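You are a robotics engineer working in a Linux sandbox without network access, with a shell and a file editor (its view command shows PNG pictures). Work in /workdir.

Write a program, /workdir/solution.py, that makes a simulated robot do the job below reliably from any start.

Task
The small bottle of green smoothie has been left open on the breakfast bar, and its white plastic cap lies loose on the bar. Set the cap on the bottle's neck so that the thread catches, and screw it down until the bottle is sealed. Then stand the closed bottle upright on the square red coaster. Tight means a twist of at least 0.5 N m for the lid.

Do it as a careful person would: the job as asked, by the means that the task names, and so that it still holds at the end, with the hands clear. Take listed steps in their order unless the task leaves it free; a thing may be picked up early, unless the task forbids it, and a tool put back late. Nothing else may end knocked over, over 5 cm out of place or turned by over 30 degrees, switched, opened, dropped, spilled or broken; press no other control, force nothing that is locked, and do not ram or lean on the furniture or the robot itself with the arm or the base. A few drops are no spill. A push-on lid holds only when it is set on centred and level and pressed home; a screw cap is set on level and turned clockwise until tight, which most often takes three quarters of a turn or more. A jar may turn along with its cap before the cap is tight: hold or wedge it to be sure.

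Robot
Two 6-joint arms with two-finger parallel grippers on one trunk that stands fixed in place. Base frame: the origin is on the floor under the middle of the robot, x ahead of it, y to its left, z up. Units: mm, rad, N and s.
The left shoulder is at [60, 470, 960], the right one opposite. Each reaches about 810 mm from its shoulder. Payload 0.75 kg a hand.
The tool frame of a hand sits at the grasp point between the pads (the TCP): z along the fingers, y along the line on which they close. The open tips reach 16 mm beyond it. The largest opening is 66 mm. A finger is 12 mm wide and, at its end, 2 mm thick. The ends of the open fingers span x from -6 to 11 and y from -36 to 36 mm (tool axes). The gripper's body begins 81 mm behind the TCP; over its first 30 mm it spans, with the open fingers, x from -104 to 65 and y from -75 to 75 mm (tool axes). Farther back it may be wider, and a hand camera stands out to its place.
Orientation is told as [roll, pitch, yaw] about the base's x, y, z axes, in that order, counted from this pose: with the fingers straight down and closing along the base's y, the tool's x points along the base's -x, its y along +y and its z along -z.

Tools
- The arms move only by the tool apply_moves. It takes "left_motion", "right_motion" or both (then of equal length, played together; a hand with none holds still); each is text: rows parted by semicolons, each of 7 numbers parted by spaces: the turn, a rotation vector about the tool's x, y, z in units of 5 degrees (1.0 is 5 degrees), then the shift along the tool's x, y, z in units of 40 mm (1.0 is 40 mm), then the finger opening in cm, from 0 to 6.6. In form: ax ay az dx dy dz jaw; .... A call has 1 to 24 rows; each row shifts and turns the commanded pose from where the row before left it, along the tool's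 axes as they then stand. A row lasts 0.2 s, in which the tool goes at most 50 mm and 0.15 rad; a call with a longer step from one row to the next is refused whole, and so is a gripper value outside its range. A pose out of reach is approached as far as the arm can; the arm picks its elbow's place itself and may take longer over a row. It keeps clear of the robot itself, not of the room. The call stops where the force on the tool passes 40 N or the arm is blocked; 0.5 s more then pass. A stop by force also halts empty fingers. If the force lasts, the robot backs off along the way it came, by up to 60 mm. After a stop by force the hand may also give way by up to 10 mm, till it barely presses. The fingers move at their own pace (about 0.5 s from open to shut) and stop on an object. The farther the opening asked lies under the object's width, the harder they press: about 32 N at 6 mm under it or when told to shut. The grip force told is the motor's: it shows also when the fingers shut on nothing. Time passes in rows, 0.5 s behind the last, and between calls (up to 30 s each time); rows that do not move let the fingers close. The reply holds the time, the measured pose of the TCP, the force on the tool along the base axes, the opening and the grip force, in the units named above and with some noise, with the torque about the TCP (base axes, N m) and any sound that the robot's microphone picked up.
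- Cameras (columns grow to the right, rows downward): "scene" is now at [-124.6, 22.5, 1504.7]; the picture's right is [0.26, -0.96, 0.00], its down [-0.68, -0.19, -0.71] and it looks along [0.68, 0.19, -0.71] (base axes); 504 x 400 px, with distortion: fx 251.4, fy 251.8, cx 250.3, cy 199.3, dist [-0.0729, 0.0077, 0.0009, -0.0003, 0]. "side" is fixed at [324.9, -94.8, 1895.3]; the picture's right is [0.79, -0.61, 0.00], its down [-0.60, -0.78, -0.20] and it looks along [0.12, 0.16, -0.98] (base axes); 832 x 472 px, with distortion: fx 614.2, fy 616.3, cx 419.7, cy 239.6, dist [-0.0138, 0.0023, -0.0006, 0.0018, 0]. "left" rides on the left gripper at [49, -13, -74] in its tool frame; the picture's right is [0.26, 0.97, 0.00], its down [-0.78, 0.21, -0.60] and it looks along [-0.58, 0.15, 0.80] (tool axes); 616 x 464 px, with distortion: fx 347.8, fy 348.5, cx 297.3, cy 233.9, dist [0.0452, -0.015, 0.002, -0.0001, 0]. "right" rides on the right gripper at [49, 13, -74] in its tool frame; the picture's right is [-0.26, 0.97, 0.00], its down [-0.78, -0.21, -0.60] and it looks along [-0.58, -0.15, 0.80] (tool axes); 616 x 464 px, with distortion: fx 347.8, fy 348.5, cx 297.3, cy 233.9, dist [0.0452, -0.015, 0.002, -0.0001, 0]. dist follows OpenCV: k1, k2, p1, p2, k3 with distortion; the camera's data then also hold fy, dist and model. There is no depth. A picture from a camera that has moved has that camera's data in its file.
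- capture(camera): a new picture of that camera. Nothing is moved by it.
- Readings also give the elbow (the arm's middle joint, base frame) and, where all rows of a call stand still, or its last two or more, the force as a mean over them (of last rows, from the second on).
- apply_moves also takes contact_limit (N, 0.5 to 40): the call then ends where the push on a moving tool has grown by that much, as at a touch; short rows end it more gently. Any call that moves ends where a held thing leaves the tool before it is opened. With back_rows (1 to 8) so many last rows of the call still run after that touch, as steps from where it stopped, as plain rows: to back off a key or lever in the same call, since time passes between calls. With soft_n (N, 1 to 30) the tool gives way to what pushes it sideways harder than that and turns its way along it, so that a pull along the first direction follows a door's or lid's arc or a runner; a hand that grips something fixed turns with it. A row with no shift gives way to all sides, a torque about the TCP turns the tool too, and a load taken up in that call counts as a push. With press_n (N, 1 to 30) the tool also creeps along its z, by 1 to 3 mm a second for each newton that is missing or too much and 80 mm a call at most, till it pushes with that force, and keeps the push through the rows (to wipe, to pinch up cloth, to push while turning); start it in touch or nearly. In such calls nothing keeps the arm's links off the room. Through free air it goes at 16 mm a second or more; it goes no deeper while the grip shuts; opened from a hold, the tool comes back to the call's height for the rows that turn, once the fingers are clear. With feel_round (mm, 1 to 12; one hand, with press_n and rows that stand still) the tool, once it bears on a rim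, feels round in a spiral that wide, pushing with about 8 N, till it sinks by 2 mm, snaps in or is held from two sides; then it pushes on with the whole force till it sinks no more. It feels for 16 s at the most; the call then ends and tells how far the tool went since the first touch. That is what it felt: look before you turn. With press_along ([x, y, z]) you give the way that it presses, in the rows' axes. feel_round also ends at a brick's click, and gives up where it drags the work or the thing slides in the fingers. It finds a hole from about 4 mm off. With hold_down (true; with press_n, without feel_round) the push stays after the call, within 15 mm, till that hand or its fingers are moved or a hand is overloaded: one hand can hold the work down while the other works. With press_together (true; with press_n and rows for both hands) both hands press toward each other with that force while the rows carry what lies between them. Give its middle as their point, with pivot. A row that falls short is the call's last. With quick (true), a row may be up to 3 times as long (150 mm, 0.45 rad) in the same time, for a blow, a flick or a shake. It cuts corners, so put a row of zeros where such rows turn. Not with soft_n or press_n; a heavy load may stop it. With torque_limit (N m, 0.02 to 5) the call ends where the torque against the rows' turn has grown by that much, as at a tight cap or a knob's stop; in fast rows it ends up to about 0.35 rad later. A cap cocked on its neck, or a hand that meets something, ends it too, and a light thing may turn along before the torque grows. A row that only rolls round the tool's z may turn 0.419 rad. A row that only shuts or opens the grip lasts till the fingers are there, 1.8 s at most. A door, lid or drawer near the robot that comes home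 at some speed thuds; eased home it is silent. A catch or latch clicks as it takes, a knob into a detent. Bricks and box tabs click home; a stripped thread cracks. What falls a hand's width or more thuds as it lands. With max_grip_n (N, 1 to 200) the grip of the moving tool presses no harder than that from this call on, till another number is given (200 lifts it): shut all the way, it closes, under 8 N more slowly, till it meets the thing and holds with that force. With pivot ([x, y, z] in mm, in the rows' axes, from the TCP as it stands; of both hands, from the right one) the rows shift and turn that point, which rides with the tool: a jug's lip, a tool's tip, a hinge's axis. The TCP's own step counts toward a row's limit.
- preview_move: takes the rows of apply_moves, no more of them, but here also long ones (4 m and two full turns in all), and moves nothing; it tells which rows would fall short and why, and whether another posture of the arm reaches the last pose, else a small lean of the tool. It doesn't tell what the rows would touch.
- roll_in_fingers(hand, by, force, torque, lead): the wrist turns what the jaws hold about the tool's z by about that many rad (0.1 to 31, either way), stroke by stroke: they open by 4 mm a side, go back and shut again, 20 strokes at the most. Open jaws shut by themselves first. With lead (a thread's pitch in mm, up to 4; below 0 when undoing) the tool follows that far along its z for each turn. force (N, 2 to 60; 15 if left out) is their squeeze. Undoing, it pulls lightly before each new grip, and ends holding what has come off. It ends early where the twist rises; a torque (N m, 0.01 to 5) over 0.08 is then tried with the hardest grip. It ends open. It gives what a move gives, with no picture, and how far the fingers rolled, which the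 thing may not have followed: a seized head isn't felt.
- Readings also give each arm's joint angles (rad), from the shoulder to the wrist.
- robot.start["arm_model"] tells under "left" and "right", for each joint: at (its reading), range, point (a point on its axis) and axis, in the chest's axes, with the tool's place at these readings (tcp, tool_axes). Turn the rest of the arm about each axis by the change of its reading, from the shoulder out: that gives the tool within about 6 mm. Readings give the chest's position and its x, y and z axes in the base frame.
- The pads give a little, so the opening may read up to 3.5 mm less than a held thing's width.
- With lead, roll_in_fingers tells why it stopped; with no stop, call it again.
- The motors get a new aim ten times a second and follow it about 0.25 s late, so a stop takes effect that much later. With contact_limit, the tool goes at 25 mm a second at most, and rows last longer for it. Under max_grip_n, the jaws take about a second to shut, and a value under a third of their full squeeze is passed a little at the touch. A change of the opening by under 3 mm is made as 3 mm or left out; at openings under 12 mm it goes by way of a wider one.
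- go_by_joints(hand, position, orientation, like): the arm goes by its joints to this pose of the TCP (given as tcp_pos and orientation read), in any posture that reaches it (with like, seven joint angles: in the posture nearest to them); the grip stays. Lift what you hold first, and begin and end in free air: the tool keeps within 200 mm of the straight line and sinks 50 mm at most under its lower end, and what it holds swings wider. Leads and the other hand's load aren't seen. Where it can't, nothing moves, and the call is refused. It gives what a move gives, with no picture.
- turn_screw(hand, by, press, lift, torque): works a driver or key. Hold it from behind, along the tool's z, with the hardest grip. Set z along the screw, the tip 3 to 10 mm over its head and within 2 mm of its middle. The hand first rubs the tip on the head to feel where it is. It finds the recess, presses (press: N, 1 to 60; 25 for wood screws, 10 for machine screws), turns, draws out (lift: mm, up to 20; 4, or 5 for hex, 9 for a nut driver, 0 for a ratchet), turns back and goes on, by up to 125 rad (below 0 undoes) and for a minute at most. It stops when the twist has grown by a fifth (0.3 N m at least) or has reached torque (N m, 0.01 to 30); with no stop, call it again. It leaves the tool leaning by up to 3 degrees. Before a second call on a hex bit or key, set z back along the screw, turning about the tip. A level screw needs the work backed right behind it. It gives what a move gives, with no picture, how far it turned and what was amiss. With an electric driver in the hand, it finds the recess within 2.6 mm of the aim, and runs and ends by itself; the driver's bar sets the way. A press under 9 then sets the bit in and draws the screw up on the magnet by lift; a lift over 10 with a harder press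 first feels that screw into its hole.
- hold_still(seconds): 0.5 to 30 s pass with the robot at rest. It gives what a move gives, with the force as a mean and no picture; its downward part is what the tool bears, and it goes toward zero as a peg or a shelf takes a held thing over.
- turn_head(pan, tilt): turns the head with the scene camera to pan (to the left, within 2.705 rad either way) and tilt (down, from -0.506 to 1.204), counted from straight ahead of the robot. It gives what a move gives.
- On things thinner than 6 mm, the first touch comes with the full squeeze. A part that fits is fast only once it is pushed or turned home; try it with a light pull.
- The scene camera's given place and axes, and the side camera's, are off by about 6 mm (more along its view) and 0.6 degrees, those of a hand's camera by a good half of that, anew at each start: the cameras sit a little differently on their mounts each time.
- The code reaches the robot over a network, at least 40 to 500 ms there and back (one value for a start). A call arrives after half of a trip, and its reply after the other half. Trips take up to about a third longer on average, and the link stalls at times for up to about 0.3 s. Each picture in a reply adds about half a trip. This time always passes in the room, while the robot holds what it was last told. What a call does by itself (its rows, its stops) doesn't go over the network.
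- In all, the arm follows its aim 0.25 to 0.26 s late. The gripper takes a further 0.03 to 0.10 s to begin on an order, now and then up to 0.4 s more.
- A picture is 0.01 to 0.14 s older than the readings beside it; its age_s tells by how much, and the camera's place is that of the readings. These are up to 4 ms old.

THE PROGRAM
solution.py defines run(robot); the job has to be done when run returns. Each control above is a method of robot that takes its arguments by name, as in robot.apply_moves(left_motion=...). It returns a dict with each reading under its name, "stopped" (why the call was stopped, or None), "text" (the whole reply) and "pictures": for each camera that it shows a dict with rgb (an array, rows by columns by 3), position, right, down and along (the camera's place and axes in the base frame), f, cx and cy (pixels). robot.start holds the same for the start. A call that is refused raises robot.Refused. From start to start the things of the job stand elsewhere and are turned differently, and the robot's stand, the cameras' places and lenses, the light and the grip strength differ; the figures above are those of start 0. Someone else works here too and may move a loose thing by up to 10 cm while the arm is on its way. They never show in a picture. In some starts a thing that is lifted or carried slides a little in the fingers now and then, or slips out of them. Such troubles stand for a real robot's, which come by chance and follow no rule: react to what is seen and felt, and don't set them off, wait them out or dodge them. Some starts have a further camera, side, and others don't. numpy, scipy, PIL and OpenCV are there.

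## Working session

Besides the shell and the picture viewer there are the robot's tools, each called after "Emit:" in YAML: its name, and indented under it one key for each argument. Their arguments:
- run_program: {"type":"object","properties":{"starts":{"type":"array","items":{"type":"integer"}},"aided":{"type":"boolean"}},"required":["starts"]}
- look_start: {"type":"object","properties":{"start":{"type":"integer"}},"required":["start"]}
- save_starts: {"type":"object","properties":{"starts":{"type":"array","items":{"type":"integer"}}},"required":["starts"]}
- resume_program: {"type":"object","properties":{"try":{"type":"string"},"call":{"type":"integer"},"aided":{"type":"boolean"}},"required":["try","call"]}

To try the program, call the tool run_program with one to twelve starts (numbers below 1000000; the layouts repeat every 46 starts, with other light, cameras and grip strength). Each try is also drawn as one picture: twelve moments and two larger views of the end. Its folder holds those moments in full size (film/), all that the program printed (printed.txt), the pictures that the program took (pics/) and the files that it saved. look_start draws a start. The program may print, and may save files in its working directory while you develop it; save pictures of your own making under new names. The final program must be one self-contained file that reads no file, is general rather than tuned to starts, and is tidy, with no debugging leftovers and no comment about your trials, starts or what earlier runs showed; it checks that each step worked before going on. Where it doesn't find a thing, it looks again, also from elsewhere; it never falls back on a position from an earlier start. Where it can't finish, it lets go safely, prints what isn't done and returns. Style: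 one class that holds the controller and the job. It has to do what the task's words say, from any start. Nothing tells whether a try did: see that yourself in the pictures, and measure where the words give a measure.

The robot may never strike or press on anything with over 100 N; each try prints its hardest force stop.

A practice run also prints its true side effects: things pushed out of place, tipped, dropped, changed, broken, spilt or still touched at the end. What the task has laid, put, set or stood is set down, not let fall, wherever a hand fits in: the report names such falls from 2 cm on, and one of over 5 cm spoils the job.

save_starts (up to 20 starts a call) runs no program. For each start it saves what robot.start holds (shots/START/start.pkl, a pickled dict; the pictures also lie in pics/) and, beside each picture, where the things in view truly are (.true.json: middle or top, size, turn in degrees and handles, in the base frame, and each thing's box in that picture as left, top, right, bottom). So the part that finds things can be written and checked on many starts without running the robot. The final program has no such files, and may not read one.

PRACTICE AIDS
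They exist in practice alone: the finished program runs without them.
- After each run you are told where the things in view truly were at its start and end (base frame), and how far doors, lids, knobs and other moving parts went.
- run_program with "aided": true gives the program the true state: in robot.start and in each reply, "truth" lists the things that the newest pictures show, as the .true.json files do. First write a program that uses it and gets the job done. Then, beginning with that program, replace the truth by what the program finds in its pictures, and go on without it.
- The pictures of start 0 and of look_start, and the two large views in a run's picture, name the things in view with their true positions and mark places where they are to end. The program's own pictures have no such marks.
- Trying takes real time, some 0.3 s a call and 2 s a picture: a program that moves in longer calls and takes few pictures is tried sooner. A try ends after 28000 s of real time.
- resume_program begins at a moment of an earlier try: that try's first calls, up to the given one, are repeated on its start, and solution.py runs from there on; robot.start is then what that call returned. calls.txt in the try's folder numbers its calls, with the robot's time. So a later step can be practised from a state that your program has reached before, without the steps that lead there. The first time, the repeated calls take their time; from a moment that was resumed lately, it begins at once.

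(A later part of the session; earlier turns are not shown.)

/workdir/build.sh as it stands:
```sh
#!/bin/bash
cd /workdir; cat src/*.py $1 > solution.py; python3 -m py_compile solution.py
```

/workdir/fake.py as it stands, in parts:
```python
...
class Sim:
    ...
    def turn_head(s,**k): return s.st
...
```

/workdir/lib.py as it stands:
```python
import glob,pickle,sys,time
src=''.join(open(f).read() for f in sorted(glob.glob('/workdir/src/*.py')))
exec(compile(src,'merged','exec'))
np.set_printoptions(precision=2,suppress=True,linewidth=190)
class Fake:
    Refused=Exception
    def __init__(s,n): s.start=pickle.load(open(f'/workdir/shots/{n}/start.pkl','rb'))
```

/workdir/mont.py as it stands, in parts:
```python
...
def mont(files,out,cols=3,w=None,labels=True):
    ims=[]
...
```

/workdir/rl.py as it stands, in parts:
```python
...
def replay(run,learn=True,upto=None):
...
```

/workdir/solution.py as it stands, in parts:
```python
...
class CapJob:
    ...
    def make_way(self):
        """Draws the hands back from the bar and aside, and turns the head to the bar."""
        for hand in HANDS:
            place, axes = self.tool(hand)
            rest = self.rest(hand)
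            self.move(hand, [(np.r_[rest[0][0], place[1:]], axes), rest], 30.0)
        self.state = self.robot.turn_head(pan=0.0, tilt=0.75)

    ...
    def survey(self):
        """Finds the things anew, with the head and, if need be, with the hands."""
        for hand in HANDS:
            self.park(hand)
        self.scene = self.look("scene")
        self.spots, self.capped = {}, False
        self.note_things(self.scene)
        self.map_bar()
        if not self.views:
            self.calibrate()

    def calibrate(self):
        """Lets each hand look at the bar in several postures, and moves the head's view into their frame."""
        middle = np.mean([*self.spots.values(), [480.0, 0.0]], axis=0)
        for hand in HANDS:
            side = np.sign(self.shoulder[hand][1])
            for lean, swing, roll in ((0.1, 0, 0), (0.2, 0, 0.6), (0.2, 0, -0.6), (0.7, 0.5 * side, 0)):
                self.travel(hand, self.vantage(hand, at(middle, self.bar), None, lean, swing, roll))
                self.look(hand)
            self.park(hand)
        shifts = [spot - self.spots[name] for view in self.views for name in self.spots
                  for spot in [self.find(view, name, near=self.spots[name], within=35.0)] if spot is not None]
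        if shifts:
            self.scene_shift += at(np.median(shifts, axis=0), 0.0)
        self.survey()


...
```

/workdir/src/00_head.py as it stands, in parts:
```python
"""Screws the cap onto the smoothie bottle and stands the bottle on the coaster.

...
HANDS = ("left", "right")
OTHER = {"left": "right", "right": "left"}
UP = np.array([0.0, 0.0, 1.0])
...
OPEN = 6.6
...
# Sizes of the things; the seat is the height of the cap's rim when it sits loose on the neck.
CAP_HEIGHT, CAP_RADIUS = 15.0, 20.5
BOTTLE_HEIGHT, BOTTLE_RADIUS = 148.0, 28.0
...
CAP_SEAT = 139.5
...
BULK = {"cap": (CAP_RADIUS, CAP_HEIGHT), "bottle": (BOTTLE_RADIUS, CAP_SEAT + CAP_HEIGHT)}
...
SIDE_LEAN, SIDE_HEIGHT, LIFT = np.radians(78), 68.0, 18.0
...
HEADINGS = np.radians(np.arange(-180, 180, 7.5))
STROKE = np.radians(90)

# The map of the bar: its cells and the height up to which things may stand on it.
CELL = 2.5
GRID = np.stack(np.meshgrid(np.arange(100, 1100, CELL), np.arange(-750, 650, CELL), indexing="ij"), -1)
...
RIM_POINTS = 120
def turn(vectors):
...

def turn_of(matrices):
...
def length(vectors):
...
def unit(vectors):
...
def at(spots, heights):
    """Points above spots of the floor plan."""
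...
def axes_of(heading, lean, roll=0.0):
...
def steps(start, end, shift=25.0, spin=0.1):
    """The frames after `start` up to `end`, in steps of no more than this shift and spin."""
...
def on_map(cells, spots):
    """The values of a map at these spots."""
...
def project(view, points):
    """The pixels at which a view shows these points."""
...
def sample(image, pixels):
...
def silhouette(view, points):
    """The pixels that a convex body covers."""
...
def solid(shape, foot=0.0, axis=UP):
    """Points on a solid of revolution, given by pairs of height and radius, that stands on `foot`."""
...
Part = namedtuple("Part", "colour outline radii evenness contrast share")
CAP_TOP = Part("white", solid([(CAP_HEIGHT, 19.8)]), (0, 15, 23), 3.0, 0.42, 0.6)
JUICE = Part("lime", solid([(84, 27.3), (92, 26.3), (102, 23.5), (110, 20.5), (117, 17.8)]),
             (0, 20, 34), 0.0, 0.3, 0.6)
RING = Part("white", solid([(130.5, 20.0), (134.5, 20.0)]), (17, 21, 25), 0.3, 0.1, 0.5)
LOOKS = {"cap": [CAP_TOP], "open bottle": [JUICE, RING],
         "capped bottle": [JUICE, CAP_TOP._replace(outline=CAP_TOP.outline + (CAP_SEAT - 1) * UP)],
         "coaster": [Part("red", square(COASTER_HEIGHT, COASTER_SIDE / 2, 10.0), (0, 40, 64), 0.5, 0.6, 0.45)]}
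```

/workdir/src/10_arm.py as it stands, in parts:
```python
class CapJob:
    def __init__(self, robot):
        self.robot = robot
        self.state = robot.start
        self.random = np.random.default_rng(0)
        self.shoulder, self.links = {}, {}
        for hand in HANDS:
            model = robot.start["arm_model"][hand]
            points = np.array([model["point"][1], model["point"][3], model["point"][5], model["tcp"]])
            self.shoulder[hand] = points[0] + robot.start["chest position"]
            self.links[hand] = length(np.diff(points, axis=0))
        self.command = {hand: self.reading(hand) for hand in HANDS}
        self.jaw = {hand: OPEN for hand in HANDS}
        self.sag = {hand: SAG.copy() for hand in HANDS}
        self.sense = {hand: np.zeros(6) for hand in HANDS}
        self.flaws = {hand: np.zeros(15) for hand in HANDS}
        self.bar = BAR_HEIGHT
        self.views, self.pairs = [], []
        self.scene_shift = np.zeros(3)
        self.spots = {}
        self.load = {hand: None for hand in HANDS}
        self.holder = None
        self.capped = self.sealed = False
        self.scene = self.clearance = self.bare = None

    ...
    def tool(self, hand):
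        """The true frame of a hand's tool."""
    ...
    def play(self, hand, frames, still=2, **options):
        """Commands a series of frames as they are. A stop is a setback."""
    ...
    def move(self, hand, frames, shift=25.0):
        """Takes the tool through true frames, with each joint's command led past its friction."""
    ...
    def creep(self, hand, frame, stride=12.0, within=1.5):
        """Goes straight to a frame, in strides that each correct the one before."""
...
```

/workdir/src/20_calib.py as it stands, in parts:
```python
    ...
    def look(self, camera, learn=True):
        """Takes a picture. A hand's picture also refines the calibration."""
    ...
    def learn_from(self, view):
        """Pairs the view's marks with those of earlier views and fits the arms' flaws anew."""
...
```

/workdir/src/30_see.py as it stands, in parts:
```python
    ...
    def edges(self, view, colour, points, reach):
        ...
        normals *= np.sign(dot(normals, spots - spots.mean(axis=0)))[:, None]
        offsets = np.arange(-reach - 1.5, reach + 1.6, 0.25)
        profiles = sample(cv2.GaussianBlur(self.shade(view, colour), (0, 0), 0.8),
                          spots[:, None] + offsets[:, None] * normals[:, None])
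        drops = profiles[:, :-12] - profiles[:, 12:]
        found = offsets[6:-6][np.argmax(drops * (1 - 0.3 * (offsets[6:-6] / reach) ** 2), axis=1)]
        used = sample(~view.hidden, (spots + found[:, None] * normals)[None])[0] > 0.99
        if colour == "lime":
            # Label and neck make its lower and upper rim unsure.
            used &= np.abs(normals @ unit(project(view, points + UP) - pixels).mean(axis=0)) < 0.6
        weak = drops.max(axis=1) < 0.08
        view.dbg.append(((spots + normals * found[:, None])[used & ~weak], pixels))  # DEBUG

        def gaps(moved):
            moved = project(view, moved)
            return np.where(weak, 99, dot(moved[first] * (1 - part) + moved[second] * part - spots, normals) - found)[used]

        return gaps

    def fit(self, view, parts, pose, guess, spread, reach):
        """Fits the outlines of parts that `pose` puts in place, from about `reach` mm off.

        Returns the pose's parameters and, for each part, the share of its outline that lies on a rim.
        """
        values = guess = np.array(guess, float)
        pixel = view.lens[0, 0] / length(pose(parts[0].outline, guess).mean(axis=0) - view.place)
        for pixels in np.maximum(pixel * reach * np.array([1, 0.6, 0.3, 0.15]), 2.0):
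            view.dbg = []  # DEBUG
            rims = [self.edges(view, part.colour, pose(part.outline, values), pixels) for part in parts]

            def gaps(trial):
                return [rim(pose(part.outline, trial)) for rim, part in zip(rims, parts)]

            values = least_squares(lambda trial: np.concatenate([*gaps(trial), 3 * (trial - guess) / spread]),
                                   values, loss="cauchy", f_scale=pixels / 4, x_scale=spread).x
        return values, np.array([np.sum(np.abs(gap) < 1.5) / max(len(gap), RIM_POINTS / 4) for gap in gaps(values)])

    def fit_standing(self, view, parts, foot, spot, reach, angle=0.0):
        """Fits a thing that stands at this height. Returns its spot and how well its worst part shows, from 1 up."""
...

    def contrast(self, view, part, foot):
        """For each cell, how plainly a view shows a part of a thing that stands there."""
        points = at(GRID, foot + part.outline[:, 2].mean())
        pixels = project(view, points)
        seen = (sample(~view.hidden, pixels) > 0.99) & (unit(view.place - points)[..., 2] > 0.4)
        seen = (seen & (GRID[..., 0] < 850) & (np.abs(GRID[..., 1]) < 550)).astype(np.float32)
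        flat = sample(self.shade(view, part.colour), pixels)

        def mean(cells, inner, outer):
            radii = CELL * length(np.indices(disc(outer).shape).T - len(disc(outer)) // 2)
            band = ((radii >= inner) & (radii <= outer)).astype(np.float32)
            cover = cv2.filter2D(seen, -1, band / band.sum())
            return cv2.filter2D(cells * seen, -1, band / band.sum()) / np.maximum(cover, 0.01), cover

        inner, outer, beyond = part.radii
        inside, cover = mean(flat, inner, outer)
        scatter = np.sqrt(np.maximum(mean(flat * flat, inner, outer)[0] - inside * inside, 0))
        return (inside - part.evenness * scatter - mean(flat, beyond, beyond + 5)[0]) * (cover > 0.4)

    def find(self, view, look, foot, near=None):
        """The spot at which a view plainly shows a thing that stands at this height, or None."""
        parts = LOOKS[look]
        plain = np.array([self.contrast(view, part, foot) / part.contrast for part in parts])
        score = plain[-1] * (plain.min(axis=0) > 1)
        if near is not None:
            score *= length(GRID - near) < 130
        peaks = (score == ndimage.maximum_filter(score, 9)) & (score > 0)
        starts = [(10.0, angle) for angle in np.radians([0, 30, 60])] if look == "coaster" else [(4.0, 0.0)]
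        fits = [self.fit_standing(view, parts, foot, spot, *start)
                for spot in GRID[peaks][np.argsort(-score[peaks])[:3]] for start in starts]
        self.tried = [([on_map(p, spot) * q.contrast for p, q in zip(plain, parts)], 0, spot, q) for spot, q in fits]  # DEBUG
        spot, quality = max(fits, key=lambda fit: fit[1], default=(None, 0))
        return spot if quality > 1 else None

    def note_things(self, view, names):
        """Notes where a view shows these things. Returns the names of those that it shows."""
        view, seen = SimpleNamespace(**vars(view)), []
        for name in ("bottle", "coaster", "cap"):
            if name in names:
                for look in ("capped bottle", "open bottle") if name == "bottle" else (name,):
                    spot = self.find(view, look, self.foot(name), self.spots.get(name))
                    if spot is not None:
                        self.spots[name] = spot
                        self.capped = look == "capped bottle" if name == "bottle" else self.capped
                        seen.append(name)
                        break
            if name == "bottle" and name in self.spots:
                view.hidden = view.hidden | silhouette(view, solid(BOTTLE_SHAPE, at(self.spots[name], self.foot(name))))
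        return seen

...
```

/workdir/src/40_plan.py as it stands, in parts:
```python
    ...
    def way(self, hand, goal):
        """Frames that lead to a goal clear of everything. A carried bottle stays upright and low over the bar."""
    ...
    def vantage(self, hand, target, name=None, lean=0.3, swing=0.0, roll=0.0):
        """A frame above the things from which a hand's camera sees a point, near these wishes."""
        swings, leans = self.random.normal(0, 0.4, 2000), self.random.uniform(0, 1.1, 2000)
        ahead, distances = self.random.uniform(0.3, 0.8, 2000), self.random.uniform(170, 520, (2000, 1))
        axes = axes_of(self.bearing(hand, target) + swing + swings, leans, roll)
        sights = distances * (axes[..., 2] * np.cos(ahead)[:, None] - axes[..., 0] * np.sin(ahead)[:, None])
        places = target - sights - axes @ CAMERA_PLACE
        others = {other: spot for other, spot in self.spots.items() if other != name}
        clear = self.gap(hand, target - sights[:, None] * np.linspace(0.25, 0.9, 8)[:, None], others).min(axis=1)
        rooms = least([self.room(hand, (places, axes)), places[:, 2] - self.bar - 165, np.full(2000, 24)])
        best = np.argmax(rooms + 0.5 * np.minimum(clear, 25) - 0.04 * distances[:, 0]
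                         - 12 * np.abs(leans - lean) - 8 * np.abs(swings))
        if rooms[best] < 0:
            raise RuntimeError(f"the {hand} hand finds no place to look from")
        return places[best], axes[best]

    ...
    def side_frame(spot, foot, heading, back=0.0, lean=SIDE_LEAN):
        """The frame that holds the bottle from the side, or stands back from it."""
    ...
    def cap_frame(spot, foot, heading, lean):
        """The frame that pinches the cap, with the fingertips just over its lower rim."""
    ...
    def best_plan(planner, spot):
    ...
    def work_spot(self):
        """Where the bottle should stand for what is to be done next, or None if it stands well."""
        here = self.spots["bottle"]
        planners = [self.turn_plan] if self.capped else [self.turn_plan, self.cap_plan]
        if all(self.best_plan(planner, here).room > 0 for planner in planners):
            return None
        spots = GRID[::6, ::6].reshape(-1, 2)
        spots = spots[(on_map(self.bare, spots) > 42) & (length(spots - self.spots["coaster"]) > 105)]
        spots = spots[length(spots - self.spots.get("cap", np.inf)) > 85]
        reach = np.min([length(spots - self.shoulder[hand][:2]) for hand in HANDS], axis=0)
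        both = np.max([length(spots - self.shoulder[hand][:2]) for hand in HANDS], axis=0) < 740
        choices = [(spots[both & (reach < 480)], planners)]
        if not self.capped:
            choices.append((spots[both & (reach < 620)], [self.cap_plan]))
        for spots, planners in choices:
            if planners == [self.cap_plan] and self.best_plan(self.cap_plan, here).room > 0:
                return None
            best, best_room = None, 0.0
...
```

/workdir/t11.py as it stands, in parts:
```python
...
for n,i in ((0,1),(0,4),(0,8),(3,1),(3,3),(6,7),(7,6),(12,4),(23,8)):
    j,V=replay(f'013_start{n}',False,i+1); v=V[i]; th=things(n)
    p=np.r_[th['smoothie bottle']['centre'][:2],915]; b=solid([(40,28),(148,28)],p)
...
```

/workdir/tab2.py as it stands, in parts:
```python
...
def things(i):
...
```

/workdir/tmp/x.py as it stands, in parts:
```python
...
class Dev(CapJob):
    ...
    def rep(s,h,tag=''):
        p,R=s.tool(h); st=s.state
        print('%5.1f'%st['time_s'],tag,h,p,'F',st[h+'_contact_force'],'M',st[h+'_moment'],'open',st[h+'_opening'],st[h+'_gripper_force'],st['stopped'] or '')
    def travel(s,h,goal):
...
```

```bash
cd /workdir; python3 - <<'EOF'
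p='/workdir/src/30_see.py'; s=open(p).read()
s=s.replace('''            # Label and neck make its lower and upper rim unsure.
            used &= np.abs(normals @ unit(project(view, points + UP) - pixels).mean(axis=0)) < 0.6
''','''            # The neck breaks up its upper rim, and its lower rim isn't convex from below.
            upward = normals @ unit(project(view, points + UP) - pixels).mean(axis=0)
            used &= (upward if view.place[2] > points[:, 2].max() else np.abs(upward)) < 0.6
''')
s=s.replace('''        spot, quality = max(fits, key=lambda fit: fit[1], default=(None, 0))
        return spot if quality > 1 else None
''','''        spot, quality = max(fits, key=lambda fit: fit[1] * on_map(ndimage.maximum_filter(score, 3), fit[0]),
                            default=(None, 0))
        return spot if quality > 1 else None
''')
open(p,'w').write(s)
EOF
cat > t10.py <<'EOF'
from rl import *
def fmt(j,t): return ' ; '.join('%s d%.0f q%.2f'%(np.array(a),length(c-t),d) for a,b,c,d in j.tried)
np.set_printoptions(precision=2)
names={'cap':'lid','bottle':'smoothie bottle','coaster':'coaster'}
for n in (0,3,6,7,11,12,21,23):
    j,V=replay(f'013_start{n}',False); th=things(n); T={k:np.array(th[m]['centre'][:2]) for k,m in names.items()}
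    for i,v in enumerate(V[:9]):
        s=f'{n} {i} {v.camera:5s}'
        r=j.find(v,'open bottle',j.bar); s+=' B '+(str(np.round(r-T['bottle'],1)) if r is not None else '--')+' '+fmt(j,T['bottle'])
        if j.tried: print(s)
EOF
time python3 t10.py | cut -c1-190
```

```text
0 0 scene B [-9.3  8.3] [0.54 0.25] d12 q1.67 ; [0.81 0.1 ] d28 q0.98
0 5 right B [-0.8 -0.4] [0.38 0.34] d1 q1.54
0 6 right B [-1.1 -1.2] [0.54 0.23] d2 q1.42
0 7 right B [-1.1 -0.5] [0.46 0.31] d1 q1.51 ; [0.63 0.14] d20 q0.88
3 0 scene B [6.  5.5] [0.63 0.06] d8 q1.38
3 5 right B [ 3.  -0.7] [0.61 0.16] d3 q1.53
3 6 right B [ 2.9 -1.2] [0.61 0.26] d3 q1.59
3 7 right B [ 2.4 -0.6] [0.64 0.2 ] d3 q1.61
6 0 scene B [ 1.8 -1.5] [0.61 0.08] d2 q1.23
6 3 left  B -- [0.17 0.22] d60 q0.11
6 6 right B [-3.3 -3.2] [0.66 0.19] d5 q1.48
6 7 right B -- [0.87 0.11] d20 q0.73
7 0 scene B [-10.7  -2. ] [0.53 0.26] d11 q1.67
7 1 left  B -- [0.19 0.14] d38 q0.00
7 5 right B [-1.7  0.9] [0.52 0.27] d2 q1.48 ; [0.69 0.14] d19 q0.34
7 6 right B -- [0.85 0.13] d14 q0.63
7 7 right B [-1.4  1.2] [0.46 0.29] d2 q1.63 ; [0.76 0.15] d16 q0.38
11 0 scene B [-3.9  2.1] [0.6  0.21] d4 q1.67
11 1 left  B [1.6 0.5] [0.6  0.04] d2 q1.46
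11 2 left  B [1.9 0.5] [0.55 0.18] d2 q1.49
11 5 right B [ 1.7 -0.8] [0.61 0.28] d2 q1.45 ; [0.29 0.  ] d186 q0.42 ; [0.75 0.12] d20 q0.59
11 6 right B [ 2.1 -0.5] [0.39 0.33] d2 q1.21
11 7 right B [ 1.8 -0.7] [0.57 0.3 ] d2 q1.40
11 8 right B [ 1.7 -0.8] [0.6  0.17] d2 q1.45 ; [0.75 0.14] d21 q0.57
12 0 scene B [-12.2  -0.4] [0.65 0.12] d12 q1.67 ; [0.75 0.1 ] d30 q1.35
12 2 left  B -- [0.61 0.1 ] d21 q0.72
12 3 left  B [ 5.1 -2.5] [0.53 0.3 ] d6 q1.63
12 5 right B -- [0.72 0.13] d29 q0.72
12 6 right B [ 4.9 -3.3] [0.47 0.17] d6 q1.31 ; [0.69 0.1 ] d24 q0.56
12 7 right B -- [0.73 0.09] d30 q0.67
21 0 scene B [ 1.  -6.6] [0.54 0.24] d7 q1.67 ; [0.8  0.11] d19 q1.07
21 1 left  B [-4.2  7.6] [0.51 0.14] d9 q1.53
21 2 left  B [-3.4  7.9] [0.36 0.13] d9 q1.42 ; [0.73 0.13] d28 q0.43
21 3 left  B [-4.3  7.5] [0.49 0.  ] d9 q1.57
21 4 left  B -- [0.66 0.  ] d41 q0.72
23 0 scene B [ 9.7 -0.3] [0.63 0.15] d10 q1.55 ; [0.85 0.1 ] d6 q1.06
23 1 left  B [-1.  -0.1] [0.6  0.23] d1 q1.36 ; [0.75 0.1 ] d20 q0.51
23 2 left  B [-1.4 -0.4] [0.62 0.17] d1 q1.49
23 4 left  B -- [0.71 0.12] d29 q0.55
23 5 right B [-0.6 -0.4] [0.59 0.12] d1 q1.30
23 6 right B [-1.1 -0.5] [0.55 0.23] d1 q1.42
23 7 right B [-1.1 -1.1] [0.6  0.09] d2 q1.54
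23 8 right B [-1.7 -0.4] [0.54 0.15] d2 q1.10 ; [0.78 0.11] d26 q0.53 ; [0.35 0.01] d29 q0.73
real	0m25.617s
user	0m25.549s
sys	0m0.486s
```

```bash
cd /workdir; python3 - <<'EOF'
p='/workdir/src/00_head.py'; s=open(p).read()
s=s.replace('0.3, 0.1, 0.5)','0.3, 0.07, 0.5)')
s=s.replace('STROKE = np.radians(90)\n','STROKE = np.radians(90)\nTIGHT, TIGHT_ENOUGH = 0.8, 0.65\n')
open(p,'w').write(s)
p='/workdir/src/10_arm.py'; s=open(p).read()
s=s.replace('''        self.holder = None
''','''        self.exits = {hand: None for hand in HANDS}
        self.holder, self.hold_height = None, SIDE_HEIGHT
''')
open(p,'w').write(s)
p='/workdir/src/40_plan.py'; s=open(p).read()
s=s.replace('''                         - 12 * np.abs(leans - lean) - 8 * np.abs(swings))''','''                         - 12 * np.abs(leans - lean) - 8 * np.abs(swings) - 60 * np.maximum(leans + ahead - 0.9, 0))''')
s=s.replace('''length(spots - self.spots["coaster"]) > 105)]''','''length(spots - self.spots.get("coaster", np.inf)) > 105)]''')
open(p,'w').write(s)
p='/workdir/src/30_see.py'; s=open(p).read()
s=s.replace('''    def contrast(self, view''','''    def fit_cap(self, view, top, axis, spread):
        """Fits the cap near a supposed middle of its top. Returns the true middle, or None."""
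        part = CAP_TOP._replace(outline=solid([(0.0, CAP_TOP.outline[0, 1].clip(19.8, 19.8))], 0.0, axis))
        top, shares = self.fit(view, [part], np.add, top, np.array(spread, float), 7.0)
        self.shares = shares  # DEBUG
        return top if shares[0] > CAP_TOP.share else None

    def contrast(self, view''')
s=s.replace('CAP_TOP.outline[0, 1].clip(19.8, 19.8)','TOP_RADIUS')
open(p,'w').write(s)
p='/workdir/src/00_head.py'; s=open(p).read()
s=s.replace('CAP_HEIGHT, CAP_RADIUS = 15.0, 20.5','CAP_HEIGHT, CAP_RADIUS, TOP_RADIUS = 15.0, 20.5, 19.8').replace('[(CAP_HEIGHT, 19.8)]','[(CAP_HEIGHT, TOP_RADIUS)]')
open(p,'w').write(s)
EOF
cat > src/50_job.py <<'EOF'

    # ---------------------------------------------------------------- looking round

    def make_way(self):
        """Draws the hands back from the bar and aside, and turns the head to the bar."""
        for hand in HANDS:
            place, axes = self.tool(hand)
            rest = self.rest(hand)
            self.move(hand, [(np.r_[rest[0][0], place[1:]], axes), rest], 30.0)
        self.state = self.robot.turn_head(pan=0.0, tilt=0.75)

    def park(self, hand):
        if length(self.tool(hand)[0] - self.rest(hand)[0]) > 40:
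            self.travel(hand, self.rest(hand))

    def missing(self):
        """The things that should be in sight and aren't found yet."""
        names = ["bottle", "coaster"] + ["cap"] * (not self.capped and "cap" not in self.load.values())
        return [name for name in names if name not in self.spots]

    def survey(self):
        """Finds the things anew, with the head and, if need be, with the hands."""
        for hand in HANDS:
            self.park(hand)
        self.scene = self.look("scene")
        self.spots, self.capped = {}, False
        for name in ("bottle", "coaster", "cap"):
            if name in self.missing():
                self.note_things(self.scene, [name])
        self.map_bar()
        if not self.views:
            self.calibrate()
            self.survey()
        if self.missing():
            raise RuntimeError(f"the {self.missing()[0]} isn't found")

    def calibrate(self):
        """Lets each hand look at the bar in several postures, and moves the head's view into their frame."""
        middle = np.mean([*self.spots.values(), [480.0, 0.0]], axis=0)
        for hand in HANDS:
            side = np.sign(self.shoulder[hand][1])
            for lean, swing, roll in ((0.1, 0, 0), (0.2, 0, 0.6), (0.2, 0, -0.6), (0.7, 0.5 * side, 0)):
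                self.travel(hand, self.vantage(hand, at(middle, self.bar), None, lean, swing, roll))
                self.look(hand)
            self.park(hand)
        shifts = [spot - self.spots[name] for view in self.views for name in self.spots.keys() & LOOKS.keys()
                  for spot in [self.find(view, name, self.bar, self.spots[name])]
                  if spot is not None and length(spot - self.spots[name]) < 35]
        if shifts:
            self.scene_shift += at(np.median(shifts, axis=0), 0.0)

    def locate(self, hand, name):
        """Finds a thing closely with a hand's camera. It is a setback if the thing is no longer at its place."""
        known = self.spots[name]
        target = at(known, self.foot(name) + (120 if name == "bottle" else 0))
        for swing in (0.0, 0.5, -0.5):
            self.travel(hand, self.vantage(hand, target, name, swing=swing))
            if self.note_things(self.look(hand), [name]):
                if length(self.spots[name] - known) > 30:
                    raise RuntimeError(f"the {name} has been moved")
                return
        raise RuntimeError(f"the {name} isn't seen at its place")

    # ---------------------------------------------------------------- handling the bottle

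    def take_bottle(self, hand, heading):
        """Closes a hand on the standing bottle from the side."""
        self.park(OTHER[hand])
        self.locate(hand, "bottle")
        spot, foot = self.spots["bottle"], self.foot("bottle")
        self.travel(hand, self.side_frame(spot, foot, heading, 80))
        self.exits[hand] = self.side_frame(spot, foot, heading, 80)
        for back in (80, 50):
            self.creep(hand, self.side_frame(spot, foot, heading, back))
            spot, quality = self.fit_standing(self.look(hand, learn=False), [JUICE], foot, spot, 10.0)
            self.say("side", spot - self.spots["bottle"], quality)  # DEBUG
            if quality < 1:
                raise RuntimeError("the bottle isn't in front of the fingers")
        self.creep(hand, self.side_frame(spot, foot, heading))
        self.load[hand], self.holder = "bottle", hand
        self.grip(hand, 0.0, max_grip_n=200)
        self.hold_height = self.tool(hand)[0][2] - foot
        self.check_grip(hand)

    def check_grip(self, hand):
        """Makes sure by the opening that a hand holds its load."""
        name = self.load[hand]
        if not -6 < self.state[hand + "_opening"] - 2 * BULK[name][0] < 2:
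            raise RuntimeError(f"the {name} isn't between the fingers")

    def release_bottle(self):
        """Lowers the bottle where it is, lets go of it and draws the hand back."""
        hand = self.holder
        place, axes = self.tool(hand)
        self.spots["bottle"] = place[:2]
        foot, heading = self.foot("bottle"), np.arctan2(axes[1, 2], axes[0, 2])
        low = at(place[:2], foot + self.hold_height - 2), axes_of(heading, SIDE_LEAN)
        if place[2] > low[0][2] + 4:
            self.settle(hand, low, 3.0, 3)
        self.exits[hand] = self.side_frame(place[:2], foot, heading, 80)
        self.withdraw(hand)

    def withdraw(self, hand):
        """Opens a hand and takes it back out the way it came."""
        self.grip(hand, OPEN)
        self.load[hand] = None
        self.holder = None if self.holder == hand else self.holder
        if self.exits[hand] is not None:
            self.creep(hand, self.exits[hand], 15.0, 5.0)
            self.exits[hand] = None

    def move_bottle(self, spot):
        """Stands the bottle at a spot."""
        plan = self.best_plan(self.carry_plan, spot)
        self.say("carry", spot, plan)  # DEBUG
        hand = plan.hand
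        if self.holder == OTHER[hand]:
            self.release_bottle()
        if self.holder is None:
            self.take_bottle(hand, plan.take)
        self.park(OTHER[hand])
        place, axes = self.tool(hand)
        self.settle(hand, (at(place[:2], self.bar + self.hold_height + LIFT), axes), 3.0)
        goal = self.side_frame(spot, self.bar + LIFT + self.hold_height - SIDE_HEIGHT, plan.put)
        for corner in self.way(hand, goal):
            for stop in steps(self.tool(hand), corner, 25.0, 0.15):
                self.check_grip(hand)
                self.move(hand, [stop], 12.5)
        self.settle(hand, goal, 2.0)
        self.check_grip(hand)
        self.release_bottle()
        self.locate(hand, "bottle")

    # ---------------------------------------------------------------- handling the cap

    def come_over_cap(self, hand, spot, foot, heading, lean, rise):
        """Brings the open fingers to the cap's sides from above, with a last look on the way."""
        self.exits[hand] = self.cap_frame(spot, foot + rise, heading, lean)
        self.settle(hand, self.exits[hand], 3.0)
        top = self.fit_cap(self.look(hand), at(spot, foot + CAP_HEIGHT), UP, (8, 8, 1.5))
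        self.say("over cap", None if top is None else top - at(spot, foot + CAP_HEIGHT), self.shares)  # DEBUG
        if top is None:
            raise RuntimeError("the cap isn't under the fingers")
        self.creep(hand, self.cap_frame(top[:2], top[2] - CAP_HEIGHT, heading, lean), within=1.2)
        return top

    def take_cap(self, hand, heading, lean):
        """Lifts the cap off the bar. Returns the middle of its top and its axis in the tool's frame."""
        self.locate(hand, "cap")
        self.travel(hand, self.cap_frame(self.spots["cap"], self.bar + 40, heading, lean))
        top = self.come_over_cap(hand, self.spots["cap"], self.bar, heading, lean, 40)
        self.grip(hand, 0.0, max_grip_n=15)
        self.grip(hand, 0.0)
        place, axes = self.tool(hand)
        self.load[hand] = "cap"
        self.check_grip(hand)
        held = (top - place) @ axes * [1, 0, 1], UP @ axes
        self.creep(hand, self.exits[hand], 15.0, 5.0)
        self.exits[hand] = None
        self.check_grip(hand)
        del self.spots["cap"]
        return held

    def set_cap(self):
        """Sets the cap on the bottle's neck, level and centred."""
        plan = self.best_plan(self.cap_plan, self.spots["bottle"])
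        self.say("cap", plan)  # DEBUG
        hand = plan.hand
        self.park(OTHER[hand])
        self.locate(hand, "bottle")
        middle, axis = self.take_cap(hand, plan.take, plan.lean)
        spot, foot = self.spots["bottle"], self.foot("bottle")
        axes = axes_of(plan.put, plan.lean)
        axes = turn(np.cross(axes @ axis, UP)) @ axes

        def over_neck(rise):
            return at(spot, foot + CAP_SEAT + CAP_HEIGHT + rise) - axes @ middle, axes

        self.travel(hand, over_neck(40))
        for rise in (32, 18):
            self.settle(hand, over_neck(rise))
            self.check_grip(hand)
            view = self.look(hand)
            place, now = self.tool(hand)
            top = self.fit_cap(view, place + now @ middle, now @ axis, (4, 4, 1.5))
            self.say("in hand", middle, None if top is None else (top - place) @ now, self.shares)  # DEBUG
            if top is None:
                raise RuntimeError("the cap doesn't lie level in the fingers")
            middle = (top - place) @ now
            view.hidden |= silhouette(view, solid([(1, CAP_RADIUS + 1), (-CAP_HEIGHT - 1, CAP_RADIUS + 1)], top))
            spot, quality = self.fit_standing(view, LOOKS["open bottle"], foot, spot, 6.0)
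            self.say("neck", spot - self.spots["bottle"], self.shares)  # DEBUG
            if quality < 1:
                raise RuntimeError("the neck isn't under the cap")
        self.settle(hand, over_neck(13), 1.0)
        self.exits[hand] = over_neck(40)
        for rise in (9, 4, 0, -2):
            self.move(hand, [over_neck(rise)], 10.0)
            self.say("lower", rise, self.tool(hand)[0] - over_neck(rise)[0])  # DEBUG
        self.withdraw(hand)
        self.locate(hand, "bottle")
        if not self.capped:
            raise RuntimeError("the cap doesn't sit on the neck")

    def twist(self, hand):
        """One clockwise stroke on the cap. Returns the highest torque that it met."""
        self.grip(hand, 0.0, max_grip_n=200)
        turned, torque, highest = 0.0, 0.0, 0.0
        while turned < STROKE and torque < TIGHT:
            step = 0.15 if torque < 0.2 else 0.06
            place, axes = self.command[hand]
            self.play(hand, [(place, axes @ turn(step * UP))])
            turned += step
            torque = self.state[hand + "_moment"][2]
            highest = max(highest, torque)
            self.say("twist %.0f" % np.degrees(turned), torque, self.state[hand + "_opening"], self.state[hand + "_contact_force"])  # DEBUG
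        return highest

    def tighten(self):
        """One hand holds the bottle while the other screws the cap down."""
        plan = self.best_plan(self.turn_plan, self.spots["bottle"])
        self.say("turn", plan)  # DEBUG
        hand = plan.hand
        self.take_bottle(OTHER[hand], plan.hold)
        self.locate(hand, "bottle")
        top = at(self.spots["bottle"], self.foot("bottle") + CAP_SEAT + CAP_HEIGHT)
        self.travel(hand, self.cap_frame(top[:2], top[2] - CAP_HEIGHT + 24, plan.start, 0.0))
        for stroke in range(8):
            top = self.come_over_cap(hand, top[:2], top[2] - CAP_HEIGHT, plan.start, 0.0, 0 if stroke else 24)
            self.exits[hand] = self.cap_frame(top[:2], top[2] - CAP_HEIGHT + 24, plan.start, 0.0)
            self.sealed = self.twist(hand) > TIGHT_ENOUGH
            self.grip(hand, OPEN)
            if self.sealed:
                break
        self.exits[hand] = self.tool(hand)[0] + 24 * UP, self.tool(hand)[1]
        self.withdraw(hand)
        if not self.sealed:
            raise RuntimeError("the cap doesn't get tight")

    # ---------------------------------------------------------------- the job

    def served(self):
        return self.holder is None and length(self.spots["bottle"] - self.spots["coaster"]) < 14

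    def step(self):
        """Does the next part of the job."""
        if self.sealed:
            self.move_bottle(self.spots["coaster"])
            return
        spot = self.work_spot()
        if spot is not None:
            self.move_bottle(spot)
        elif self.capped:
            self.tighten()
        else:
            self.set_cap()

    def let_go(self):
        for hand in sorted(HANDS, key=lambda hand: hand == self.holder):
            if hand == self.holder:
                self.release_bottle()
            elif self.exits[hand] is not None:
                self.withdraw(hand)

    def work(self):
        self.make_way()
        for _ in range(2):
            try:
                self.let_go()
                self.survey()
                for _ in range(7):
                    if self.sealed and self.served():
                        self.survey()
                        return
                    self.step()
            except RuntimeError as setback:
                self.say("SETBACK", setback)  # DEBUG
EOF
cat > dev.py <<'EOF'


import pickle,time,traceback
np.set_printoptions(precision=2,suppress=True,linewidth=190)
NAMES={'cap':'lid','bottle':'smoothie bottle','coaster':'coaster'}
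def map_picture(j):
    im=cv2.applyColorMap((255*np.sqrt(j.heights/300)).astype(np.uint8),cv2.COLORMAP_JET); im[j.heights==0]=0
    flat=sample(j.scene.rgb,project(j.scene,at(GRID,j.bar)))[...,::-1].astype(np.uint8)
    im=np.where(j.heights[...,None]>0,im//2+flat//2,flat); im[(j.bare>40)&(j.bare<44)]=(0,255,0); im[(j.bare>0)&(j.bare<3)]=(255,255,255)
    im=np.ascontiguousarray(im)
    for n,p in j.spots.items(): cv2.circle(im,tuple(((p-GRID[0,0])/CELL)[::-1].astype(int)),4,(255,0,255),-1)
    return np.ascontiguousarray(im[::-1,::-1])
class Spy:
    def __init__(s,robot): s.r=robot; s.n=0; s.truth={}; s.start=robot.start; s.Refused=robot.Refused; s.calls=[]
    def __getattr__(s,k):
        def f(**a):
            s.n+=1; out=getattr(s.r,k)(**a)
            t=out.get('truth')
            if t and k=='capture':
                for x in (t if isinstance(t,list) else t.get('things',[])): s.truth[x['name']]=x
            s.calls.append((s.n,k,a,{q:v for q,v in out.items() if q not in('pictures',)}))
            return out
        return f
class Dev(CapJob):
    quiet=False
    def __init__(s,robot): s.log=[]; s.nd=0; s.lines=[]; super().__init__(Spy(robot))
    def make_view(s,camera,picture):
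        s.log.append(dict(cam=camera,pic=picture,read={k:v for k,v in s.state.items() if k not in('pictures','text')},load=dict(s.load),truth=dict(s.robot.truth),call=s.robot.n,flaws={h:f.copy() for h,f in s.flaws.items()},bar=s.bar,spots=dict(s.spots)))
        return super().make_view(camera,picture)
    def save(s):
        pickle.dump((s.robot.start,s.log),open('log.pkl','wb')); pickle.dump((s.flaws,s.bar,s.command,s.jaw),open('cal.pkl','wb')); pickle.dump(s.robot.calls,open('calls.pkl','wb'))
        open('say.txt','w').write('\n'.join(s.lines)+'\n')
    def say(s,*a):
        def f(x):
            if isinstance(x,SimpleNamespace): return ' '.join('%s=%s'%(k,v if isinstance(v,str) else '%.0f'%(v if k=='room' else np.degrees(v))) for k,v in vars(x).items())
            return '%.2f'%x if isinstance(x,float) else str(x)
        s.lines.append('c%d p%d %.0fs '%(s.robot.n,len(s.log)-1,s.state['time_s'])+' '.join(f(x) for x in a))
        if a[0]=='SETBACK': print(s.lines[-1])
    def true(s,name):
        t=s.robot.truth.get(NAMES[name]); return None if t is None else np.array(t['centre'])
    def travel(s,h,goal):
        super().travel(h,goal); s.say('travel',h,'lack %.0f'%s.lack,goal[0].round(),'err',(s.tool(h)[0]-goal[0]).round())
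    def grip(s,h,opening,**k):
        r=super().grip(h,opening,**k); s.say('grip',h,opening,r,s.state[h+'_gripper_force'],s.tool(h)[0]); return r
    def settle(s,h,frame,*a,**k):
        n=s.robot.n; r=super().settle(h,frame,*a,**k); p,R=s.tool(h)
        s.say('settle',h,r,s.robot.n-n,p-frame[0],np.degrees(turn_of(R@frame[1].T)).round(1),s.state[h+'_contact_force']); return r
    def note_things(s,view,names):
        r=super().note_things(view,names)
        for n in names:
            t=s.true(n); s.say('note',view.camera,n,s.spots[n] if n in r else 'NOT SEEN','capped' if s.capped else '','' if t is None or n not in r else 'err %s'%(s.spots[n]-t[:2]))
        return r
    def map_bar(s):
        super().map_bar(); s.nd+=1; cv2.imwrite('d%02d_map.png'%s.nd,map_picture(s)); s.say('map shift',s.scene_shift,'bar %.1f'%s.bar)
EOF
cat > exp.py <<'EOF'
def run(robot):
    j=Dev(robot)
    try: j.work()
    except Exception: print(traceback.format_exc()[-900:])
    finally: j.save()
EOF
cat > dv.sh <<'EOF'
#!/bin/bash
cd /workdir; cat dev.py ${1:-exp.py} > tmp/x.py; ./build.sh tmp/x.py
EOF
chmod +x dv.sh; ./dv.sh; cat runs/013_start0/calls.txt | head -8
```

```text
1 4.6 s apply_moves
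2 8.9 s apply_moves
3 10.3 s turn_head
4 10.5 s capture
5 16.1 s apply_moves
6 16.3 s capture
7 18.8 s apply_moves
8 19.0 s capture
```

Emit:
run_program:
  starts: [0]
  aided: true

```text
start 0: the program ran to its end; ended at 121 s after 53 calls; force stops 0; side effects: none; picture: runs/014_start0/film.png
truly, at the start (base frame, mm): smoothie bottle middle [438.0, -52.0, 989.0], turned -144.0 degrees; coaster middle [653.0, 87.0, 918.0], turned -14.0 degrees; spray bottle trigger middle [452.0, -382.0, 1140.0], turned to -0.0 degrees (shut 0.0, open 20.0); lid middle [480.0, 110.0, 922.0], turned 180.0 degrees; print button middle [505.0, -177.0, 951.0], slid to -0.0 (shut 0.0, open 2.0); spray bottle middle [420.0, -400.0, 1050.0], turned -150.0 degrees; date labeler middle [540.0, -203.0, 940.0], turned 180.0 degrees; disposer button middle [560.0, -340.0, 928.0], slid to -0.0 (shut 0.0, open 5.0)
truly, at the end (base frame, mm): smoothie bottle middle [438.0, -52.0, 989.0], turned -144.0 degrees; coaster middle [653.0, 87.0, 918.0], turned -14.0 degrees; lid middle [480.0, 110.0, 922.0], turned 180.0 degrees; print button middle [505.0, -177.0, 951.0], slid to -0.0 (shut 0.0, open 2.0); date labeler middle [540.0, -203.0, 940.0], turned 180.0 degrees; spray bottle trigger middle [452.0, -382.0, 1140.0], turned to -0.0 degrees (shut 0.0, open 20.0); spray bottle middle [420.0, -400.0, 1050.0], turned -150.0 degrees; disposer button middle [560.0, -340.0, 928.0], slid to -0.0 (shut 0.0, open 5.0); dish brush middle [480.0, -650.0, 935.0], turned -100.0 degrees; filter faucet lever middle [695.0, -340.0, 955.0], turned to -0.0 degrees (shut 0.0, open 50.0)
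truly, parts that move: spray bottle trigger turns from 0 (shut) to 20 (open) degrees: -0 at the start, -0 to -0 on the way, -0 at the end; print button slides from 0 (shut) to 2 (open) mm: -0 at the start, -0 to -0 on the way, -0 at the end; disposer button slides from 0 (shut) to 5 (open) mm: -0 at the start, -0 to -0 on the way, -0 at the end; filter faucet lever turns from 0 (shut) to 50 (open) degrees: -0 at the start, -0 to -0 on the way, -0 at the end; kitchen scale tare button slides from 0 (shut) to 2 (open) mm: -0 at the start, -0 to -0 on the way, -0 at the end
c36 p12 84s SETBACK the bottle isn't in front of the fingers
c53 p16 120s SETBACK the bottle isn't in front of the fingers
```

```bash
cd /workdir; cat runs/014_start0/say.txt; ls runs/014_start0/pics | tail -22
```

```text
c4 p0 10s note scene bottle [430.95 -44.07]  err [-7.05  7.93]
c4 p0 10s note scene coaster [638.48  94.9 ]  err [-14.52   7.9 ]
c4 p0 10s note scene cap [468.95 117.99]  
c4 p0 10s map shift [0. 0. 0.] bar 915.0
c5 p0 16s travel left lack 0 [ 374.  172. 1131.] err [-9. -8.  2.]
c7 p1 19s travel left lack 0 [ 429.  155. 1115.] err [-1. -3.  3.]
c9 p2 23s travel left lack 0 [ 369.  118. 1140.] err [-2. -1.  1.]
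c11 p3 26s travel left lack 0 [ 311.  127. 1125.] err [-1.  1.  2.]
c13 p4 31s travel left lack 0 [ 220.  540. 1160.] err [-1.  4. -2.]
c14 p4 36s travel right lack 0 [ 273.  -67. 1112.] err [-8.  3.  8.]
c16 p5 38s travel right lack 0 [ 310.  -52. 1121.] err [-4.  1.  2.]
c18 p6 43s travel right lack 0 [ 448. -192. 1131.] err [ 1. -1. -1.]
c20 p7 47s travel right lack 0 [ 331.  -28. 1109.] err [-2.  1.  1.]
c22 p8 53s travel right lack 0 [ 220. -540. 1160.] err [-1. -3. -0.]
c23 p9 53s note scene bottle [442.61 -54.63]  err [ 4.61 -2.63]
c23 p9 53s note scene coaster [650.93  85.56]  err [-2.07 -1.44]
c23 p9 53s note scene cap [480.84 107.06]  err [ 0.84 -2.94]
c23 p9 53s map shift [ 13.38 -10.59   0.  ] bar 916.6
c23 p9 53s carry [355. 180.] room=18 hand=left take=-15 put=-15
c24 p9 68s travel left lack 0 [ 352.   73. 1181.] err [-12.  -7.   3.]
c25 p10 68s note left bottle [437.93 -52.32]  err [-0.07 -0.32]
c26 p10 72s travel left lack 0 [361. -32. 985.] err [-4. -2.  1.]
c30 p10 78s settle left True 4 [-0.   -0.34 -1.35] [-0.1  0.2 -0.3] [4.0, -19.7, -5.9]
c31 p11 78s side [ 9.58 -1.49] 1.05
c35 p11 84s settle left True 1 [0.38 0.62 0.49] [-0.1  0.1 -0.2] [-7.1, 17.5, 1.3]
c36 p12 84s side [ 3.36 -2.22] 0.99
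c36 p12 84s SETBACK the bottle isn't in front of the fingers
c37 p12 86s grip left 6.60 66.00 0.00 [399.77 -40.64 985.54]
c40 p12 90s settle left True 1 [-0.4   0.26  0.95] [-0.1 -0.   0.2] [6.5, -16.7, -5.9]
c41 p12 96s travel left lack 0 [ 220.  540. 1160.] err [-3.  4. -2.]
c42 p13 96s note scene bottle [442.54 -54.48]  err [ 4.54 -2.48]
c42 p13 96s note scene coaster [650.46  85.5 ]  err [-2.54 -1.5 ]
c42 p13 96s note scene cap [480.55 107.02]  err [ 0.55 -2.98]
c42 p13 96s map shift [ 13.38 -10.59   0.  ] bar 916.8
c42 p13 96s carry [355. 180.] room=18 hand=left take=-22 put=-22
c43 p13 108s travel left lack 0 [ 338.   79. 1196.] err [-9. -7.  6.]
c44 p14 108s note left bottle [437.99 -52.17]  err [-0.01 -0.17]
c45 p14 112s travel left lack 0 [364. -22. 984.] err [-8. -2. -0.]
c47 p14 115s settle left True 2 [-0.22 -0.18  0.58] [-0.3 -0.1 -0.1] [-4.9, 11.6, 2.8]
c48 p15 115s side [ 6.06 -2.9 ] 1.17
c52 p15 120s settle left True 1 [ 0.92 -0.73  0.49] [ 0.1  0.1 -0.3] [-7.8, 15.5, 1.8]
c53 p16 120s side [ 6.34 -2.35] 0.96
c53 p16 120s SETBACK the bottle isn't in front of the fingers
022_right.json
022_right.png
024_right.json
024_right.png
027_right.json
027_right.png
030_scene.json
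030_scene.png
033_left.json
033_left.png
040_left.json
040_left.png
046_left.json
046_left.png
054_scene.json
054_scene.png
057_left.json
057_left.png
062_left.json
062_left.png
068_left.json
068_left.png
```

```bash
cd /workdir; cat > rl.py <<'EOF'
from fake import *
from mont import mont
from tab2 import things
def replay(run,learn=True,upto=None):
    st,L=pickle.load(open(f'/workdir/runs/{run}/log.pkl','rb'))
    j=Dev(Sim(st,None)); V=[]
    if not learn: j.flaws,j.bar,_,_=pickle.load(open(f'/workdir/runs/{run}/cal.pkl','rb'))
    for l in L[:upto]:
        j.state=l['read']; j.load=l['load']; v=j.make_view(l['cam'],l['pic']); v.state=l['read']; v.truth=l.get('truth'); v.spots=l.get('spots'); V.append(v)
        if learn and l['cam'] in HANDS: j.learn_from(v)
    return j,V
_L={}
def moment(run,i):
    "the job object and the view as they were at picture i (calibration as just after it)"
    if run not in _L: _L[run]=pickle.load(open(f'/workdir/runs/{run}/log.pkl','rb'))
    st,L=_L[run]; j=Dev(Sim(st,None)); l=L[i]; n=L[min(i+1,len(L)-1)]
    j.state=l['read']; j.load=l['load']; j.flaws=n['flaws']; j.bar=n['bar']; j.spots=dict(l['spots'])
    v=j.make_view(l['cam'],l['pic']); v.truth=n['truth']; return j,v
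def crop(v,pts,size=200,pad=1.6,shade=None,dbg=None):
    if pts is None: c=np.array(v.rgb.shape[1::-1])/2; s=v.rgb.shape[1]
    else: px=project(v,pts); c=(px.max(0)+px.min(0))/2; s=pad*np.ptp(px,axis=0).max()
    k=size/s
    M=np.array([[k,0,size/2-k*c[0]],[0,k,size/2-k*c[1]]])
    src=v.rgb[...,::-1] if shade is None else np.dstack([shade*255]*3)
    src=src.astype(np.uint8).copy(); src[v.hidden,0]=np.minimum(255,src[v.hidden,0].astype(int)+70)
    im=cv2.warpAffine(src,M,(size,size),flags=cv2.INTER_CUBIC)
    for d in ([] if dbg is None else dbg if isinstance(dbg,list) else [dbg]):
        cv2.polylines(im,[cv2.convexHull(np.round((d[1]@M[:,:2].T+M[:,2])*16).astype(np.int32))],True,(255,0,255),1,shift=4)
        for p in d[0]: cv2.circle(im,tuple(np.round(p@M[:,:2].T+M[:,2]).astype(int)),1,(0,0,255),-1)
    return im
EOF
cat > t12.py <<'EOF'
from rl import *
ims=[]
for i in (11,12,16):
    j,v=moment('014_start0',i); print(j.fit_standing(v,[JUICE],j.bar,j.spots['bottle'],10.),v.place)
    ims.append(crop(v,None,616,dbg=v.dbg))
mont(ims,'tmp/m.png',3)
EOF
python3 t12.py
```

```text
(array([447.51, -53.81]), np.float64(1.0493827160493827)) [270.64 -23.3  946.91]
(array([441.68, -54.48]), np.float64(0.925925925925926)) [309.93 -31.73 948.33]
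(array([444.6 , -54.48]), np.float64(1.10062893081761)) [311.31 -15.96 947.65]
```

View /workdir/tmp/m.png

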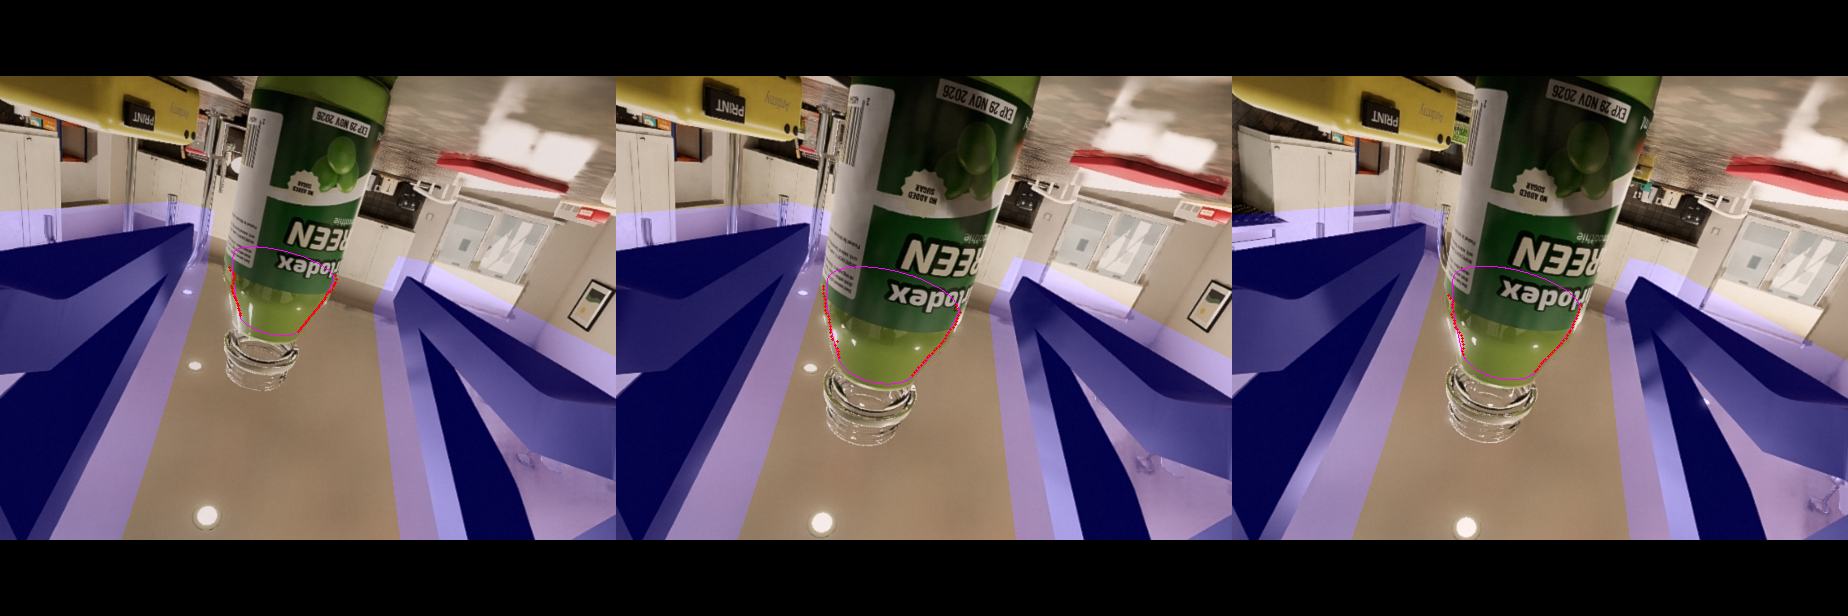

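```bash
cd /workdir; python3 - <<'EOF'
p='/workdir/src/30_see.py'; s=open(p).read()
s=s.replace('''        return values, np.array([np.sum(np.abs(gap) < 1.5) / max(len(gap), RIM_POINTS / 4) for gap in gaps(values)])''','''        return values, np.array([np.sum(np.abs(gap) < max(1.5, 0.9 * pixel)) / max(len(gap), RIM_POINTS / 4)
                                 for gap in gaps(values)])''')
open(p,'w').write(s)
p='/workdir/src/50_job.py'; s=open(p).read()
s=s.replace('''            spot, quality = self.fit_standing(self.look(hand, learn=False), [JUICE], foot, spot, 10.0)
            self.say("side", spot - self.spots["bottle"], quality)  # DEBUG
            if quality < 1:
                raise RuntimeError("the bottle isn't in front of the fingers")
''','''            view = self.look(hand, learn=False)
            seen, quality = self.fit_standing(view, [JUICE], foot, spot, 10.0)
            self.say("side", seen - self.spots["bottle"], quality)  # DEBUG
            if quality < 1 or length(seen - spot) > 20:
                raise RuntimeError("the bottle isn't in front of the fingers")
            # From the side, only the direction to the bottle is seen well.
            spot = view.place[:2] + unit(seen - view.place[:2]) * length(spot - view.place[:2])
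''')
open(p,'w').write(s)
EOF
./dv.sh
```

```text
(no output)
```

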